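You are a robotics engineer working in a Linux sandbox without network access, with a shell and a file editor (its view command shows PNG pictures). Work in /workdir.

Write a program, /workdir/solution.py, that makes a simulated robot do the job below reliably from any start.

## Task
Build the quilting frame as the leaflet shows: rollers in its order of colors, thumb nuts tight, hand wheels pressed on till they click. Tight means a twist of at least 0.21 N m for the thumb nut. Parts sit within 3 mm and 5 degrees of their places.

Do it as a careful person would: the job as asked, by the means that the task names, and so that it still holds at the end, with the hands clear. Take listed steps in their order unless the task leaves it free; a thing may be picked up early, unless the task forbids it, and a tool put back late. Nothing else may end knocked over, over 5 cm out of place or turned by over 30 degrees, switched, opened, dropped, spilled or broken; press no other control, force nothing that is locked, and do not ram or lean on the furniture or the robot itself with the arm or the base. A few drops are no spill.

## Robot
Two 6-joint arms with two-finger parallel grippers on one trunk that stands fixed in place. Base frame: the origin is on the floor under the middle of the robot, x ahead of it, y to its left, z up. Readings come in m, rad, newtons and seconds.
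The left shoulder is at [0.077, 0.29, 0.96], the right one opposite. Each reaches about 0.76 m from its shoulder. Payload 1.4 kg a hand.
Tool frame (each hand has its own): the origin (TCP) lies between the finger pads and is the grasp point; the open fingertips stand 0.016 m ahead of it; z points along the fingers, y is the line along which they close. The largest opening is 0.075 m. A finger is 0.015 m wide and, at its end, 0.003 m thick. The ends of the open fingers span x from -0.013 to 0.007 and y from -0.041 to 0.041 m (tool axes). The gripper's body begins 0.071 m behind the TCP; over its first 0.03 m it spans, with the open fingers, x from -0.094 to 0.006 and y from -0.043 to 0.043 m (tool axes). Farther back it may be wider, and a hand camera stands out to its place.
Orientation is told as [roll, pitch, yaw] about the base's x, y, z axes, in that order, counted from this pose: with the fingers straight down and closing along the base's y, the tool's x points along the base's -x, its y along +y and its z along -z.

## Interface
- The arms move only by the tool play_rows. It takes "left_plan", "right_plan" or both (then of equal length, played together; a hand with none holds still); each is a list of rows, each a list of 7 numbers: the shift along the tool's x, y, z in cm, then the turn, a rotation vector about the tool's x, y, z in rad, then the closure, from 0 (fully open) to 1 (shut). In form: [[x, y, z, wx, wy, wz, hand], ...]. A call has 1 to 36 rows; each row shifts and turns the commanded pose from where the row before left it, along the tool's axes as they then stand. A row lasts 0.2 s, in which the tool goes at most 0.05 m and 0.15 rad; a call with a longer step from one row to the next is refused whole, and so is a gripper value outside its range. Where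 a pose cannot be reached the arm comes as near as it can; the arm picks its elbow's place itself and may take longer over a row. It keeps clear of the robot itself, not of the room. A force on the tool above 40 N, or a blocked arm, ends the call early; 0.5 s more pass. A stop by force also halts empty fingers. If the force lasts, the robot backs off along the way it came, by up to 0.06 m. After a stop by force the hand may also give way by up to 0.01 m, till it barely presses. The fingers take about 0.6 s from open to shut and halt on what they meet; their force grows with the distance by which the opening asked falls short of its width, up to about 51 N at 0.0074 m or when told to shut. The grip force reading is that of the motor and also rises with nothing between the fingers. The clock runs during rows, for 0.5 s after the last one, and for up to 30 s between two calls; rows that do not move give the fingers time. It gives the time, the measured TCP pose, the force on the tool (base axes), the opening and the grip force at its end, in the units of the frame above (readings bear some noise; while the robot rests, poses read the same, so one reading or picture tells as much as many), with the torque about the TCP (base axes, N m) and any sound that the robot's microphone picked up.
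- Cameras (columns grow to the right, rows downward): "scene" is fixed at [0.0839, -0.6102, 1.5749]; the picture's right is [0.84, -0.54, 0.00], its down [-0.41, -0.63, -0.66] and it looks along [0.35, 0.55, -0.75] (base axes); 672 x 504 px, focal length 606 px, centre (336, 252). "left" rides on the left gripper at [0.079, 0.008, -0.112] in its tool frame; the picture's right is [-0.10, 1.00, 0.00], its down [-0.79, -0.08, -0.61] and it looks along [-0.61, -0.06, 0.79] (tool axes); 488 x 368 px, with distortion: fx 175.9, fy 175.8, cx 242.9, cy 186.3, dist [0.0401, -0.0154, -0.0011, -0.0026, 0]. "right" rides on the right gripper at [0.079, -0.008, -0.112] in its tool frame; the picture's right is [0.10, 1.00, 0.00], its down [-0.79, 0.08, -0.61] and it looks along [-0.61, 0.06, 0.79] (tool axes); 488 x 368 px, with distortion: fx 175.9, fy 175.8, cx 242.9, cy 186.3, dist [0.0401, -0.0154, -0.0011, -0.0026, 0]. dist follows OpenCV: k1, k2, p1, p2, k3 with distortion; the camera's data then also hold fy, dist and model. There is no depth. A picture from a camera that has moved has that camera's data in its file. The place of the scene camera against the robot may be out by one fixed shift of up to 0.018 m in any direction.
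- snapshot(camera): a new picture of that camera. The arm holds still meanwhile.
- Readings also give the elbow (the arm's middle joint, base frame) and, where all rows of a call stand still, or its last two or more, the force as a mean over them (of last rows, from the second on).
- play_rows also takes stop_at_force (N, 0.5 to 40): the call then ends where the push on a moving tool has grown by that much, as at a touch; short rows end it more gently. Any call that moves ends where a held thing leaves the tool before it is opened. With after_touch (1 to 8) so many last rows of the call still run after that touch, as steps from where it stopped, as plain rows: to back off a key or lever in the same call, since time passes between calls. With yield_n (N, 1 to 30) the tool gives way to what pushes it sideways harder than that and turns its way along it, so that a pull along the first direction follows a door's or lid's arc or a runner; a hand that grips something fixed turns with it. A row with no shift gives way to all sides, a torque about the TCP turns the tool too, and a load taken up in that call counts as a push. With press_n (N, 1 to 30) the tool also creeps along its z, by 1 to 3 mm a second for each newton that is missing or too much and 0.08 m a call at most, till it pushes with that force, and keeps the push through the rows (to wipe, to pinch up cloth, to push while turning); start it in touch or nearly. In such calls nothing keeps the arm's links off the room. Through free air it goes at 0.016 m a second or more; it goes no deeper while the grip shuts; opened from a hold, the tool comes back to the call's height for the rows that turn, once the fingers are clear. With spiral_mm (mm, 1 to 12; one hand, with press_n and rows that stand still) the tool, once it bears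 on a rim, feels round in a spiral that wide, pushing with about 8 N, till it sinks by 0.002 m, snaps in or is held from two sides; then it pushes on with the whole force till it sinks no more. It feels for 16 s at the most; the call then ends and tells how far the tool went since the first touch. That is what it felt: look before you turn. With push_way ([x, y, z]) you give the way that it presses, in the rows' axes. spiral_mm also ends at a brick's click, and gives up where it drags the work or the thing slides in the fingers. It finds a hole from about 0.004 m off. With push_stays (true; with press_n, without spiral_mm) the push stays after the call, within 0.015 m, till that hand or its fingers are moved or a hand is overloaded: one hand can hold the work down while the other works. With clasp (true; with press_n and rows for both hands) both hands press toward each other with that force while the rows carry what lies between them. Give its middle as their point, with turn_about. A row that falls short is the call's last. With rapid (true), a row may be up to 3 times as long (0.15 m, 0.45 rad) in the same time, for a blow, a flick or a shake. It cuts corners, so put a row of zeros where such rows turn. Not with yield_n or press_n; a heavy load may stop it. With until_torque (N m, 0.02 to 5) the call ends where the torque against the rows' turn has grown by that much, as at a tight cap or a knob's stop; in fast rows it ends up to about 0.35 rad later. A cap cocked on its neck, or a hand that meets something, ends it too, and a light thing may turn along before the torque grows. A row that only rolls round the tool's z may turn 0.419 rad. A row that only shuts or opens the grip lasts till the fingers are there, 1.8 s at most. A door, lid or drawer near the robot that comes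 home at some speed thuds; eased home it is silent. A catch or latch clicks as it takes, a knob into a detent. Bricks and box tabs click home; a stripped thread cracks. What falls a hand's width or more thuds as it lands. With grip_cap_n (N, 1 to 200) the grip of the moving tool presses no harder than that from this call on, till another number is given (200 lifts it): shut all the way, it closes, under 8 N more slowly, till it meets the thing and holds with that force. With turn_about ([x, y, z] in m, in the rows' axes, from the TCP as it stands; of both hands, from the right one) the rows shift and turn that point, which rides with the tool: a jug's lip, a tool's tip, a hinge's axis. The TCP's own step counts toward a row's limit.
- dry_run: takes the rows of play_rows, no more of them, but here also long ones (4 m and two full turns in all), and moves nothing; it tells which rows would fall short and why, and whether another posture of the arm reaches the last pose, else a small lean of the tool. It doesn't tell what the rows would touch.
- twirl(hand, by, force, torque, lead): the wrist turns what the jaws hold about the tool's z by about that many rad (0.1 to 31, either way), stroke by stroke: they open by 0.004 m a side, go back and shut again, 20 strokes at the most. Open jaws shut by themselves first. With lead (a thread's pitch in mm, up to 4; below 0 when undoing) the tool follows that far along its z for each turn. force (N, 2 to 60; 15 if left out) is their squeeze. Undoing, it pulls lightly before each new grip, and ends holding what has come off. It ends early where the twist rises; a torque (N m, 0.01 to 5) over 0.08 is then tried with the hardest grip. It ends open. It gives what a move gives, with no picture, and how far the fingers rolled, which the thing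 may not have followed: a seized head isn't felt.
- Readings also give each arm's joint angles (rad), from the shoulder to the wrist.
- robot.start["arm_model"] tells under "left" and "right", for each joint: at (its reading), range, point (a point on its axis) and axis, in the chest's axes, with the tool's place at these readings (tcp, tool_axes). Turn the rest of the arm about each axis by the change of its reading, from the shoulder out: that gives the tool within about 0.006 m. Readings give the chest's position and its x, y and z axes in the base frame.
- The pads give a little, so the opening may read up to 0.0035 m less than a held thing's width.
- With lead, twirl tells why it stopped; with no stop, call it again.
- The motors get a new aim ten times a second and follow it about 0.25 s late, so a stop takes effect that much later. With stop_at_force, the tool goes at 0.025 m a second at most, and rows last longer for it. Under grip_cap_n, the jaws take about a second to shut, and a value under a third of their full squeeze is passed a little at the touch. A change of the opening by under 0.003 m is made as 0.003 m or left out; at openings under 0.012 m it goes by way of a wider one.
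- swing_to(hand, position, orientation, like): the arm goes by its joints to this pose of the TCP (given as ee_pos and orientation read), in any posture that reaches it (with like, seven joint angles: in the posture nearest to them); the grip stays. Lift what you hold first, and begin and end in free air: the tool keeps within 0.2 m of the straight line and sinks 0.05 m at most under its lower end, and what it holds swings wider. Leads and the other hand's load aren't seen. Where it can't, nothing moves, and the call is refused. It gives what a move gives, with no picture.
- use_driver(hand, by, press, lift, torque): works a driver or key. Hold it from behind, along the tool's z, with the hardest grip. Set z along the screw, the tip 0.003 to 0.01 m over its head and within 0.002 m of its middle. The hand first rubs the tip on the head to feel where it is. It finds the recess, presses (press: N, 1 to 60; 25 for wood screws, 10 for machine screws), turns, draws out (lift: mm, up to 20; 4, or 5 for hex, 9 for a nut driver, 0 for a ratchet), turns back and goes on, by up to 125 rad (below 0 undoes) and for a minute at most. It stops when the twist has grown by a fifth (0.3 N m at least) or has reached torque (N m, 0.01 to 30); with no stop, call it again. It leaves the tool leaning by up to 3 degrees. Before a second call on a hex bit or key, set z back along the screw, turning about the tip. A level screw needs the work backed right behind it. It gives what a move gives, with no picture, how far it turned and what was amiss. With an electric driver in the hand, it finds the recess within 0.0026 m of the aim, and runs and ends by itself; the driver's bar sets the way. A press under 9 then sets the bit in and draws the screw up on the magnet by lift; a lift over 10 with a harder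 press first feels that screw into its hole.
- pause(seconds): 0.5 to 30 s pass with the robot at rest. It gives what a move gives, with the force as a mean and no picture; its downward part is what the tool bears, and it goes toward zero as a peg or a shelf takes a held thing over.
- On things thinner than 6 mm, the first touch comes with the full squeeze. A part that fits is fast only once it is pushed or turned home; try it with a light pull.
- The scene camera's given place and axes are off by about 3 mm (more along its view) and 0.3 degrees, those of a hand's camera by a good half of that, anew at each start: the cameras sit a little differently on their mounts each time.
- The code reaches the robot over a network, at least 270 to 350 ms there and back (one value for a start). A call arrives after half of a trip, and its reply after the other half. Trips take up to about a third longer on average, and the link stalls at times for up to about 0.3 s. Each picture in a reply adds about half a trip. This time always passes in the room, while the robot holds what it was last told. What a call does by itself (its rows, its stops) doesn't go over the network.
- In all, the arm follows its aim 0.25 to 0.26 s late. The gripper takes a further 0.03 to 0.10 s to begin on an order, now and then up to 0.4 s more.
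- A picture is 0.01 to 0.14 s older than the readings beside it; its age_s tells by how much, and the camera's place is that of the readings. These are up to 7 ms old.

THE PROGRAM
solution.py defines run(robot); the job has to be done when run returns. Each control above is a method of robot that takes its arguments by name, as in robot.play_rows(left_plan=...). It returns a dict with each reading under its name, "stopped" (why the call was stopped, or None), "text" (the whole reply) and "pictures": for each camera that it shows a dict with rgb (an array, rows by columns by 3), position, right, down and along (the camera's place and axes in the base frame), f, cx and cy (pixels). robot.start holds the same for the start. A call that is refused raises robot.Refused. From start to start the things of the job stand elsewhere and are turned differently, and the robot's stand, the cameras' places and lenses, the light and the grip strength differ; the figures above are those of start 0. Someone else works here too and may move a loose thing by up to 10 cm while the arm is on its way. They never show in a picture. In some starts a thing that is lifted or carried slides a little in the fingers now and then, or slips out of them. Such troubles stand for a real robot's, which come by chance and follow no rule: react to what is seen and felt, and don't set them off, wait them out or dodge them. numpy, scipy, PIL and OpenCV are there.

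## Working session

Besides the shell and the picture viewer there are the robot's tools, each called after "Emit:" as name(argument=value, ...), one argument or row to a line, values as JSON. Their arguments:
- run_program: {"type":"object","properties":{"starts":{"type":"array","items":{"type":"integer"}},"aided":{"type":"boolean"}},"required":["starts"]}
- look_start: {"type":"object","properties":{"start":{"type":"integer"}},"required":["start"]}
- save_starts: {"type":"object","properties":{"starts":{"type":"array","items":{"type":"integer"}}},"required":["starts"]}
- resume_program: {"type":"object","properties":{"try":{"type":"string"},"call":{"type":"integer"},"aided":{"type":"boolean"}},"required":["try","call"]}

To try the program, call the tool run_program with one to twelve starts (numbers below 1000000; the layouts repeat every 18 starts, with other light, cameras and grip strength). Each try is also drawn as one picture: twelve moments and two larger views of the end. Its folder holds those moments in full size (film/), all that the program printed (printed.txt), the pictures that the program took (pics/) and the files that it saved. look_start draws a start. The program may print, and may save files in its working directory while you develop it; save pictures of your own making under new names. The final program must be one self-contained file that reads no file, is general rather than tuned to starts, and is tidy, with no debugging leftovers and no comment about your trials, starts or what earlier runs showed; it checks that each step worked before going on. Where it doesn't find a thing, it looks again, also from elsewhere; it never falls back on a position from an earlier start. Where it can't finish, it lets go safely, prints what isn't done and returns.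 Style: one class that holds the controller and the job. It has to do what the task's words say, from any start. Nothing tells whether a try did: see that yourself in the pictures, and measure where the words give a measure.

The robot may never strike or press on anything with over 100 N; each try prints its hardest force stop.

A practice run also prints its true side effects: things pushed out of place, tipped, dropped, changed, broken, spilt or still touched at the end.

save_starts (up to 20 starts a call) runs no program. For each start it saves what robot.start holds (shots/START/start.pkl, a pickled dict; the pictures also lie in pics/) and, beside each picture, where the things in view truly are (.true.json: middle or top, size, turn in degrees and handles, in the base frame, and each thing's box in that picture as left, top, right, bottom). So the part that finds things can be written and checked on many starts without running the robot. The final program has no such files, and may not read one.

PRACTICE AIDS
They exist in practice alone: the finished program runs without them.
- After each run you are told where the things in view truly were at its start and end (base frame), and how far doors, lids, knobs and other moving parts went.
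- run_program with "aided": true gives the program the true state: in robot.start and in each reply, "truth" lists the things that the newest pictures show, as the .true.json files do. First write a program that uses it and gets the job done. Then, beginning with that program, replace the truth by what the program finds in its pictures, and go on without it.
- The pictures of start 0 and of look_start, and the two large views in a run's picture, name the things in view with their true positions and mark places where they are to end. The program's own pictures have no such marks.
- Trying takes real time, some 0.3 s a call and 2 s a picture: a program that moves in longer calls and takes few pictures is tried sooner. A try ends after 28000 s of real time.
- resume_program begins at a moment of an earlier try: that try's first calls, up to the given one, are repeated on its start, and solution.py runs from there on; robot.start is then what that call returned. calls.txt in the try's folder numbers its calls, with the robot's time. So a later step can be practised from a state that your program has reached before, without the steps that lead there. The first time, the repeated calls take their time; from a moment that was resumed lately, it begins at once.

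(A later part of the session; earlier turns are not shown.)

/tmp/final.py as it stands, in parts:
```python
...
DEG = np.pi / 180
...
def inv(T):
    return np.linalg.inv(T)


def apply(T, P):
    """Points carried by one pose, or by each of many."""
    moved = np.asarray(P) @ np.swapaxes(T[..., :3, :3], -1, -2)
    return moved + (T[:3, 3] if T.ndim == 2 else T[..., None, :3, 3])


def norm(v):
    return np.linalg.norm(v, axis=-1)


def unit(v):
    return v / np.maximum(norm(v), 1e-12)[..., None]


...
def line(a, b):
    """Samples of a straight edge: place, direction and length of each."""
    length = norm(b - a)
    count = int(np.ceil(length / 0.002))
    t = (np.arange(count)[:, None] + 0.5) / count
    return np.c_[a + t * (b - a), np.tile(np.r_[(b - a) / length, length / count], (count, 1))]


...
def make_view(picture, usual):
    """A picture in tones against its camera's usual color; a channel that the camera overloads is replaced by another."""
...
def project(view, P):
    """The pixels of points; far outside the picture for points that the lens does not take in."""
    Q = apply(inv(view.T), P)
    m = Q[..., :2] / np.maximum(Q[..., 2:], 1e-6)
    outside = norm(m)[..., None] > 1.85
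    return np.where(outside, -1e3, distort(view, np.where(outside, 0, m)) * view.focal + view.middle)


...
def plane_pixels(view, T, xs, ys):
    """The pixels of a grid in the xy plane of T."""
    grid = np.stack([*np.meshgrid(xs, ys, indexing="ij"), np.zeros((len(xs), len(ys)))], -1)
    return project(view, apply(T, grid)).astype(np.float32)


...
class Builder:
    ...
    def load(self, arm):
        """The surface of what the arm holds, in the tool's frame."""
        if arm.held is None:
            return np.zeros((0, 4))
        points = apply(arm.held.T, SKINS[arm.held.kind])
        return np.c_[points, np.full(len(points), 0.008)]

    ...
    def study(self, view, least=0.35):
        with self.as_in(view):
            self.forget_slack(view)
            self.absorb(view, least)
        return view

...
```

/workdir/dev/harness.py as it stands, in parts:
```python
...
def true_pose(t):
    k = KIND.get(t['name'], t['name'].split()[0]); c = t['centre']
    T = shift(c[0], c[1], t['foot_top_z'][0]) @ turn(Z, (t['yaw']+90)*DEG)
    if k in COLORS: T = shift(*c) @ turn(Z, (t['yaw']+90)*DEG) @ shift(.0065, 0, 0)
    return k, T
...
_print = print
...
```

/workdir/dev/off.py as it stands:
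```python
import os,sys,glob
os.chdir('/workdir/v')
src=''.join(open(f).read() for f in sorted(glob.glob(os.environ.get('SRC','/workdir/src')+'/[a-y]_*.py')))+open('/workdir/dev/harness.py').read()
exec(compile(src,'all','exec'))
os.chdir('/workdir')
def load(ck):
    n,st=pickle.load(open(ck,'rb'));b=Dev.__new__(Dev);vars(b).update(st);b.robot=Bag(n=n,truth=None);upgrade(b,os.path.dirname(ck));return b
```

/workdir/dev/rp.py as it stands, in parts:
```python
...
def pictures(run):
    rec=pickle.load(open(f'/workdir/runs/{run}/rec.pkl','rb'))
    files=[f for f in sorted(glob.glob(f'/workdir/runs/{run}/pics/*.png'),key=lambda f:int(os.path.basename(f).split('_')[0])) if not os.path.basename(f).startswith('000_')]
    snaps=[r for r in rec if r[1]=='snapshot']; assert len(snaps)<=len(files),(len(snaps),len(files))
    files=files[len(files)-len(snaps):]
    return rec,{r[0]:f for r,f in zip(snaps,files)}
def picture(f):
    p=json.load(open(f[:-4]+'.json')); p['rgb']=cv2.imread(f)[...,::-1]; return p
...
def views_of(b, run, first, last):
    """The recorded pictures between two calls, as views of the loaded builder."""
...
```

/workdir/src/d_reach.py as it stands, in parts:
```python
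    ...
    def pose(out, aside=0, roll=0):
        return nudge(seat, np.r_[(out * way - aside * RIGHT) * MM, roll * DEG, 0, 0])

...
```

```bash
cd /workdir && cat > dev/q73.py <<'E'
exec(open('/workdir/dev/rp.py').read())
best=[]
for run in ['037_start138','037_start144','037_start149','037_start145']:
    rec,pics=pictures(run); by={r[0]:r for r in rec}
    for n,f in pics.items():
        if 'scene' in f: continue
        tr=[t for t in by[n][3].get('truth') or [] if t['name']=='frame base']
        if not tr: continue
        p=json.load(open(f[:-4]+'.json')); B=true_pose(tr[0])[1]; e=apply(inv(B),np.array(p['position']))
        for sx,sy in itertools.product((1,-1),(1,-1)):
            c=np.array([sx*.1,sy*.11,0.003]); d=e-c; el=np.arctan2(d[2],norm(d[:2]))/DEG
            out=(d[0]*sx>0.05) or (d[1]*sy>.05)
            w=unit(apply(B,c)-p['position']); 
            if out and w@p['along']>.65: best.append((el+norm(d)*40,el,norm(d),f,apply(B,c)))
best.sort(key=lambda b:b[0]); ims=[]; used=set()
for s,el,d,f,P in best:
    if (f.split('/')[3],int(el)) in used: continue
    used.add((f.split('/')[3],int(el)))
    p=picture(f); v=make_view(p,np.float32([95,86,72])); u=project(v,P).astype(int)
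    if not (45<u[0]<440 and 35<u[1]<330): continue
    _print(round(el),round(d,2),f[-40:],u)
    ims.append(cv2.resize(p['rgb'][u[1]-35:u[1]+35,u[0]-45:u[0]+45,::-1][::-1,::-1],None,fx=5,fy=5,interpolation=cv2.INTER_CUBIC))
    if len(ims)==6: break
cv2.imwrite('v/a.png',np.vstack([np.hstack(ims[:3]),np.hstack(ims[3:])]))
E
python3 dev/q73.py
```

```text
11 0.24 ir/runs/037_start145/pics/1257_right.png [191 203]
11 0.26 ir/runs/037_start145/pics/1260_right.png [195 170]
13 0.22 ir/runs/037_start145/pics/1195_right.png [193 135]
13 0.2 ir/runs/037_start145/pics/1176_right.png [190 153]
12 0.25 ir/runs/037_start144/pics/1197_right.png [194 180]
14 0.19 ir/runs/037_start145/pics/1192_right.png [185 172]
```

View /workdir/v/a.png

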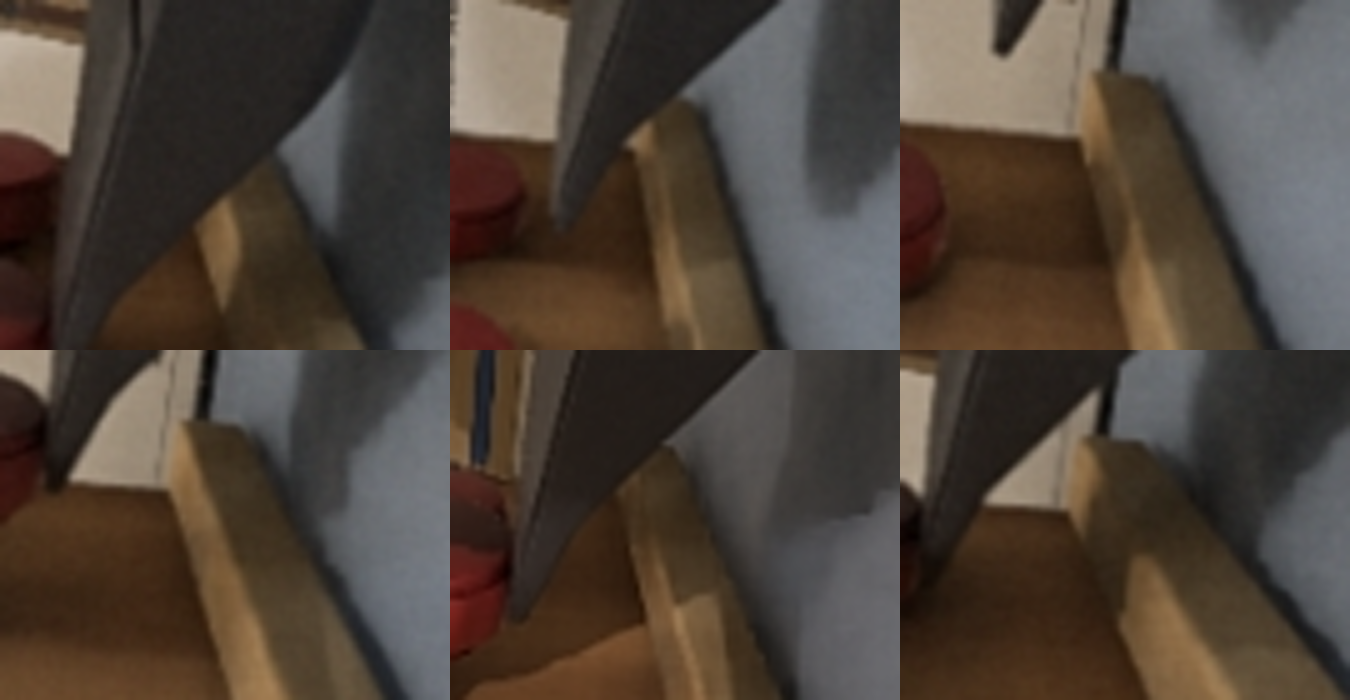

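```bash
cd /workdir && cat > dev/q74.py <<'E'
exec(open('/workdir/dev/rp.py').read())
ims=[]
for run,n in (('037_start145',1195),('037_start145',1176),('037_start144',1197)):
    f=glob.glob(f'runs/{run}/pics/{n}_right.png')[0]; p=picture(f)
    im=(255*(p['rgb'][...,::-1]/255.)**0.5).astype(np.uint8)
    ims.append(cv2.resize(im[100:368,60:260][::-1,::-1],None,fx=3,fy=3,interpolation=cv2.INTER_CUBIC))
cv2.imwrite('v/a.png',np.hstack(ims))
E
python3 dev/q74.py
```

```text
(no output)
```

View /workdir/v/a.png

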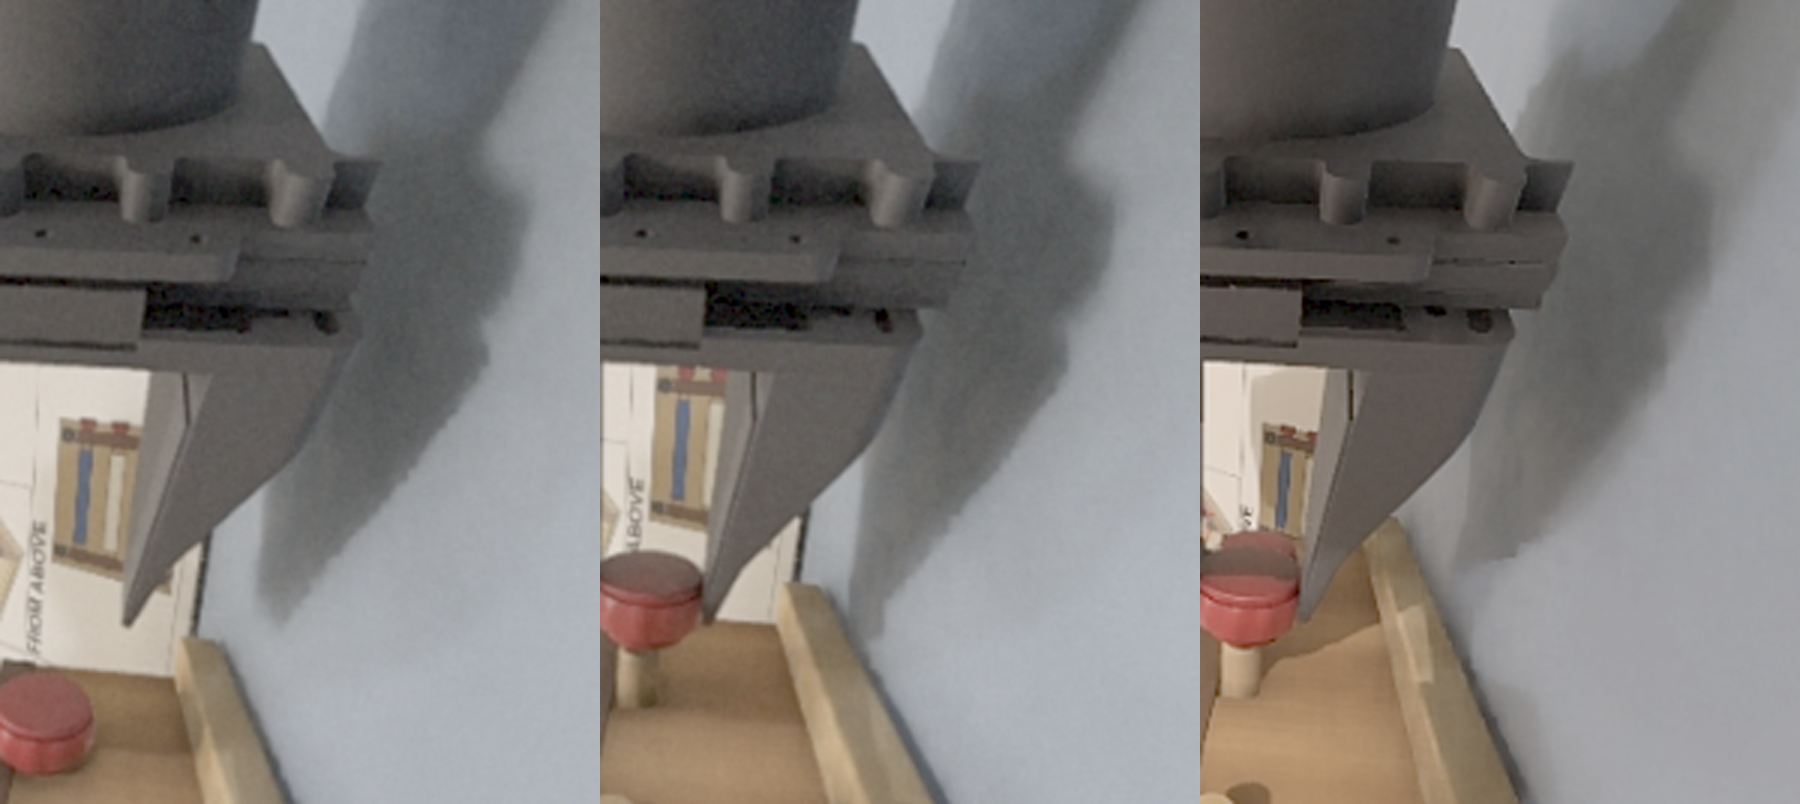

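```bash
cd /workdir && cat > dev/q74.py <<'E'
exec(open('/workdir/dev/rp.py').read())
ims=[]
for run,ck in (('037_start145','k16'),('037_start144','k17'),('037_start149','k16')):
    b=load(f'runs/{run}/ck_{ck}.pkl'); n0=b.robot.n
    views=[v for v in views_of(b,run,n0-8,n0) if v.arm and v.arm.name=='right']
    for v in views[-2:]:
        b.study(v); B=b.pose(b.base); e=apply(inv(B),v.T[:3,3]); _print(run,v.n,e)
        px=plane_pixels(v,B,np.arange(-.125,.125,.0002),np.arange(-.14,-.09,.0002))
        im=(255*(cv2.remap(v.rgb,px,None,cv2.INTER_CUBIC).clip(0)[...,::-1]/255.)**0.55).astype(np.uint8).transpose(1,0,2).copy()
        for x in (-.1124,-.1,-.09,.09,.1,.1124): cv2.line(im,(int((x+.125)/.0002),0),(int((x+.125)/.0002),25),(0,255,0))
        for y in (-.125,-.115,-.105): cv2.line(im,(600,int((y+.14)/.0002)),(650,int((y+.14)/.0002)),(0,255,0))
        ims.append(im)
cv2.imwrite('v/a.png',np.vstack(ims[:5]))
E
python3 dev/q74.py
```

```text
037_start145 1127 [-0.074 -0.182  0.058]
037_start145 1130 [-0.075 -0.227  0.058]
037_start144 1152 [-0.126 -0.198  0.058]
037_start144 1155 [-0.125 -0.244  0.062]
037_start149 1106 [-0.065 -0.199  0.079]
037_start149 1109 [-0.065 -0.243  0.08 ]
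```

View /workdir/v/a.png

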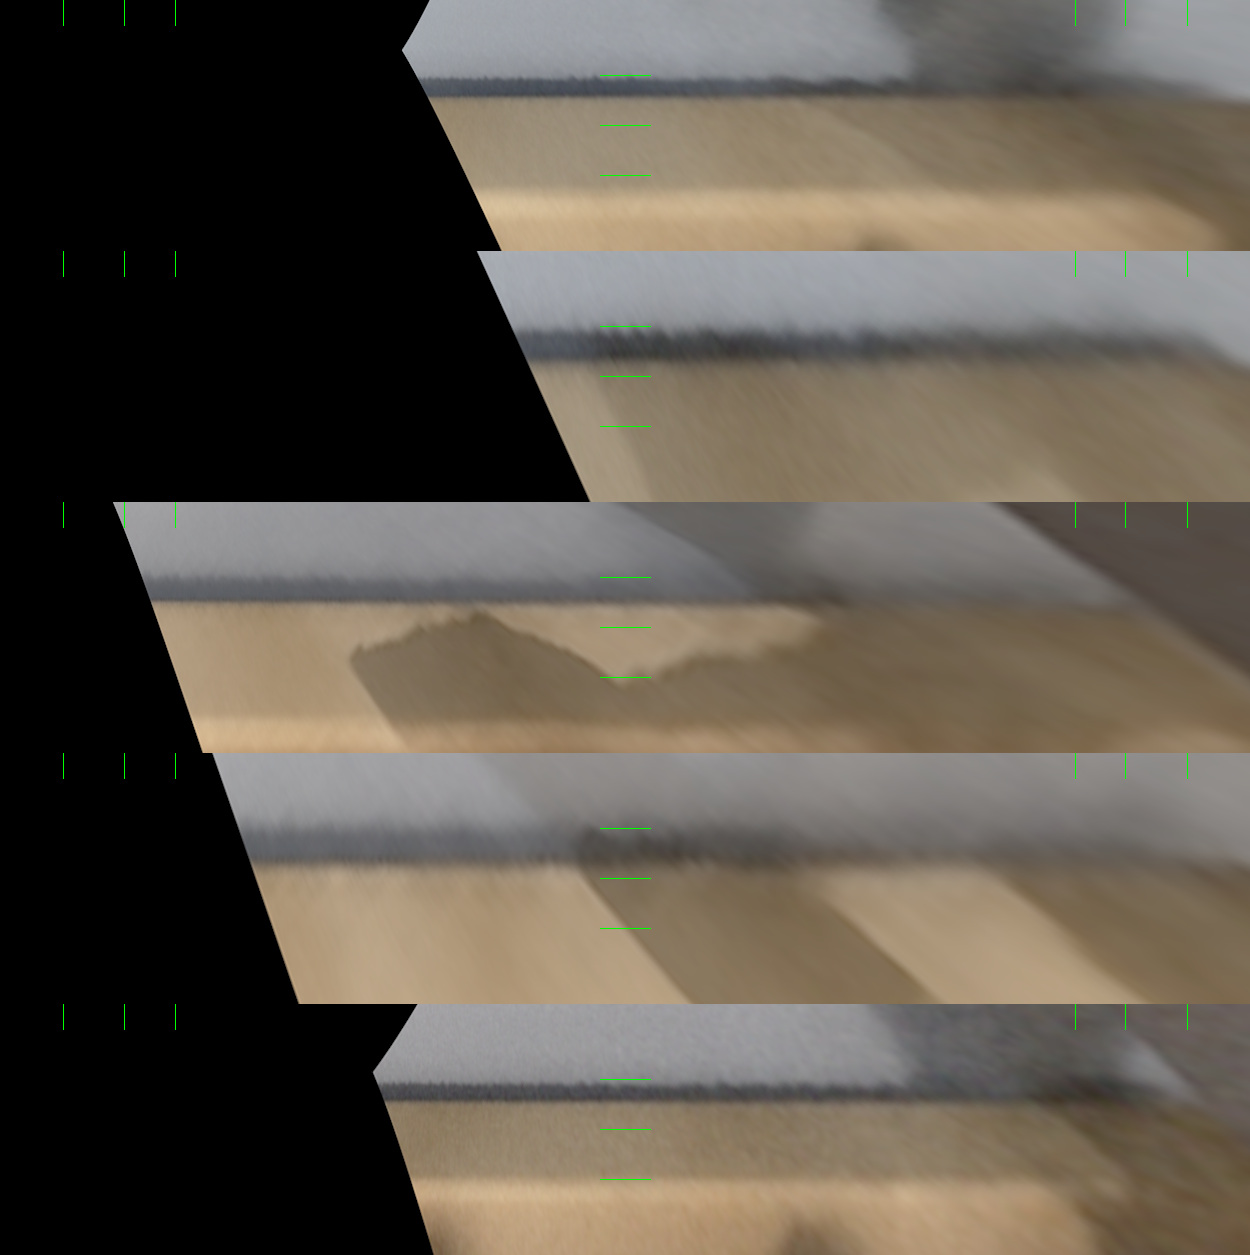

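```bash
cd /workdir && wc -l src/*.py
```

```text
   149 src/a_geo.py
   176 src/b_shapes.py
   241 src/c_vision.py
   207 src/d_reach.py
   240 src/e_belief.py
   211 src/f_motion.py
   185 src/g_finding.py
   306 src/h_handling.py
   183 src/i_job.py
   485 src/j_fit.py
     4 src/z_run.py
  2387 total
```

```bash
cd /workdir && cat src/i_job.py
```

```text
    # ------------------------------------------------------------ the survey

    def search_for(self, kind, views):
        """Looks in the pictures for the lost things of a kind, in their holder if they have one."""
        lost = [thing for thing in self.all_of(kind) if thing.lost]
        holder, extent, places = HOLDERS.get(kind, (None, None, ()))
        holders = [thing.T for thing in self.all_of(holder) if not thing.lost]
        if lost and kind == "cradle":
            self.find_cradle(lost[0], views)
        elif lost and holders:
            self.find(lost, views, [(RESTS[kind][0], (holders[0], extent))], [holders[0] @ T for T in places])
        elif lost and kind != "washer":
            self.find(lost, views, [(RESTS[kind][0], None)])

    def review(self, kind, views):
        """Seeks the things of a kind afresh, once the cameras are well known; their old places stay on offer.

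        The fixed camera mistakes the leaflet's distance, so the hands' pictures alone settle that.
        """
        things = self.all_of(kind)
        places = [thing.T for thing in things if not thing.lost]
        for thing in things:
            thing.lost = True
        self.find(things, [view for view in views if view.arm or kind != "leaflet"], [(RESTS[kind][0], None)], places)

    def survey(self):
        """Finds the table and all that is on it, and learns the robot's errors on the way."""
        for group in INVENTORY:
            for kind, count in group.items():
                for _ in range(count):
                    self.add_thing(kind, np.eye(4), SLACK)
        (self.base,), (leaflet,) = self.all_of("base"), self.all_of("leaflet")
        views = [self.snap()]
        self.find_table(views)
        for depth, yaws in SWEEPS:
            views += [self.view_of(T[:3, 3], distance=0.22) for T in self.vacancies("washer")] + self.sweep(depth, yaws)
            for group in INVENTORY:
                for kind in group:
                    self.search_for(kind, views)
                self.calibrate(views)
                self.find_table(views)
            for kind in INVENTORY[1]:
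                self.review(kind, views)
            self.calibrate(views)
            if not any(thing.lost for thing in self.things):
                break
        if self.base.lost or leaflet.lost:
            raise Trouble("the base or the leaflet is not to be found")
        self.home = self.pose(self.base)
        sheet = inv(self.table.T) @ leaflet.T @ shift(-0.004, 0, 0) @ turn(Y, LEAFLET_LEAN)
        self.table.fence[-1] = box((0, 0.1), both(LEAFLET_WIDTH / 2 + 0.01), (0, LEAFLET_LENGTH + 0.01), "unknown", sheet)
        self.table.backdrop.append(self.table.fence[-1])
        leaflet.lost = True
        self.stages = make_stages(self.read_leaflet(leaflet.T, views))

    def read_leaflet(self, T, views):
        """The rollers' colors, from the tape on, as the leaflet's view from above shows them against its paper."""
        sheet, readings = T @ turn(Y, LEAFLET_LEAN - 90 * DEG), []
        for _ in range(4):
            for view, offset in itertools.product(views, np.arange(-8, 9, 2) * MM):
                pixels = plane_pixels(view, sheet, STRIPES + offset, STRIPE_MIDDLE + np.arange(-16, 80, 2) * MM)
                tones = cv2.remap(view.tone, pixels, None, cv2.INTER_LINEAR)
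                inks = np.median(tones[:, :17], 1) - np.median(tones[:, 34:], (0, 1))
                readings += [(norm(inks - [INKS[color] for color in order]).max(), order)
                             for order in itertools.permutations(COLORS)]
            self.say("LEAFLET", sorted(readings)[0], min(r for r in readings if r[1] != min(readings)[1]))  # DEV
            if min(readings)[0] < 0.25:
                return min(readings)[1]
            views = [self.study(self.view_of(apply(T, (-0.05, STRIPE_MIDDLE, 0)), distance=0.25))]
        raise Trouble("the leaflet cannot be read")

    # ------------------------------------------------------------ drawing the frame into reach

    def loose(self, kind):
        return [thing for thing in self.all_of(kind) if not thing.lost and thing.seat is None]

    def frame_parts(self):
        return [thing for thing in self.things if thing is self.base or thing.parent is self.base]

    def stands(self):
        """The poses to which the frame can slide without touching anything or leaving the table."""
        now = self.pose(self.base)
        rim = skin(SHAPES["base"][:1], 0.012)
        rim = rim[np.any(np.abs(rim[:, :2]) > (0.11, 0.122), 1)] + (0, 0, 0.01)
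        bodies = [(shift(0, 0, 0.01) @ T, solids) for T, solids in self.obstacles(self.frame_parts())]
        least = min(0.012, clearance(apply(now, rim), bodies).min() - MM)
        middle = apply(inv(self.table.T), self.home[:3, 3])
        for x, y, yaw in itertools.product(np.arange(-0.09, 0.01, 0.015), (0.02, 0, -0.02, -0.04, -0.07, -0.1),
                                           (26, 18, 9, 0, -9, -18, -24)):
            T = self.table.T @ shift(*(middle + (x, y, 0))) @ turn(Z, yaw * DEG)
            points = apply(between(now, T, 7), rim)
            inside = apply(inv(self.table.T), points[-1])[:, 0].min() > self.table.near
            if inside and clearance(points.reshape(-1, 3), bodies).min() > least:
                yield T

    def takings(self, fittings, without=()):
        """For each loose part that these fittings need, the merit of each arm's grasps on it."""
        return [(t.kind, np.array([self.rate(arm, t.kind, self.pose(t), bodies=self.obstacles([t, *without])).max(1)
                                   for arm in self.arms.values()]))
                for kind in dict.fromkeys(fitting.kind for fitting in fittings) for t in self.loose(kind)]

    def ease(self, fittings, stand, takings, bodies=None):
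        """How easily the fittings get their parts, each the handiest one left, with the frame at this stand."""
        merits, takings = [], list(takings)
        for f in fittings:
            goal, rise = stand @ f.goal, stand[:3, :3] @ f.rise
            giving = [self.rate(arm, f.kind, goal, rise, RELEASE_GAP, bodies).max(1) for arm in self.arms.values()]
            ways = [np.max(np.minimum(np.maximum(taking, 0.4 * (kind == "wheel")), giving) - 0.5 * GRASPS[kind].cost)
                    if kind == f.kind else -9 for kind, taking in takings]
            merits.append(max(ways + [-1]))
            if merits[-1] > -1:
                takings.pop(np.argmax(ways))
            if f.kind == "nut":
                turning = 2 * self.plan_strokes(stand @ f.seat, bodies).merit
                merits[-1] = turning if f.thing else min(3 * merits[-1], turning)
            if f.kind == "wheel":
                merits[-1] = min(merits[-1], self.plan_backing(self.arms["left"], stand, f, bodies)[0])
            bodies = bodies and bodies + [(stand @ f.seat, SHAPES[f.kind])]
        return (2 * min(merits) + np.mean(merits)) / 3

    def best_stand(self, fittings, favored):
        """Where the frame should stand for these fittings; the likeliest stands are rated again with all that is near."""
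        takings, now, best = self.takings(fittings, self.frame_parts()), self.base.T, (-9, favored)
        tolls = [(0, favored)] + [(0.1 + norm(gap(T, favored) * (1, 1, 1, 0, 0, 0.2)), T) for T in self.stands()]
        hopes = [(self.ease(fittings, T, takings) - toll, toll, T) for toll, T in tolls]
        for hope, toll, T in sorted(hopes, key=lambda option: -option[0])[:60]:
            if hope > best[0] + 0.02:
                self.base.T = T
                merit = self.ease(fittings, T, self.takings(fittings), self.obstacles()) - toll
                best = max(best, (merit, T), key=lambda option: option[0])
        self.base.T = now
        self.options = [best]  # DEV
        return best[1]

    def plan_slide(self, goal):
        """The parts and grasps by which to slide the frame: a hand on each side, or else one on the side that goes farther."""
        now = self.pose(self.base)
        sides = [max((t for t in self.all_of("cheek", "rail") if t.seat is not None and side * t.T[1, 3] > 0),
                     key=lambda t: t.T[2, 3]) for side in (1, -1)]
        farther = max(sides, key=lambda part: norm(gap(goal @ part.T, now @ part.T)[:3]))
        for holds in (zip(sides, self.arms.values()), [(farther, *self.arms.values())]):
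            plans = [(part, self.plan_carry(part.kind, now @ part.T, goal @ part.T, HOVER * UP, self.obstacles([part]), arms,
                                            free=True)) for part, *arms in holds]
            if all(plan.merit > 0.2 for _, plan in plans):
                return plans
        return []

    def slide_frame(self, goal):
        """Takes the frame by its sides and slides it to the goal; the soft arms are led on by what they lag.

        The hands bear down meanwhile, and draw the rails apart, so that neither rides up on a roller.
        """
        plans = self.plan_slide(goal)
        if not plans or travel_of(goal, self.pose(self.base)) < 0.015:
            return
        arms = [plan.arm for _, plan in plans]
        if len(arms) == 1:
            self.park(self.other(arms[0]))
        for part, plan in plans:
            self.reach_for(part, plan)
        self.set_jaws([(arm, 0) for arm in arms])
        start = now = self.pose(self.base)
        holds = [inv(now) @ self.pose(arm.tool) for arm in arms]
        aim, strains = goal, []
        for (part, plan), hold in zip(plans, holds):
            move, outward = gap(goal @ hold, now @ hold)[:3], now[:3, Y] * np.sign(part.T[1, 3])
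            force = 5 * move / max(norm(move), 0.02) + 3 * outward * (part.kind == "rail" and len(arms) == 2) - 4 * UP
            strains.append(self.strain(plan.arm, (now @ hold)[:3, 3], force))
        for _ in range(2):
            way = between(start, aim, int(travel_of(aim, start) / 0.008) + 1)
            courses = [(arm, self.angles_for(arm, way @ hold) + strain) for arm, hold, strain in zip(arms, holds, strains)]
            if not self.play(courses, 0.012, 2):
                break
            lag = np.mean([gap(goal, self.pose(arm.tool) @ inv(hold)) for arm, hold in zip(arms, holds)], 0)
            start, aim = aim, nudge(aim, 0.8 * lag * (1, 1, 0, 0, 0, 1))
        self.relax(arms)
        moved = np.mean([gap(self.pose(arm.tool) @ inv(hold), now) for arm, hold in zip(arms, holds)], 0)
        self.attach(self.base, None, spread(3, 1.5) * RESTING, nudge(now, moved * (1, 1, 0, 0, 0, 1)))
        self.set_jaws([(arm, 0.02 + 2 * GRASP_GAP) for arm in arms])
        self.withdraw(arms)
        for arm in arms:
            self.check_frame(self.look(arm))
```

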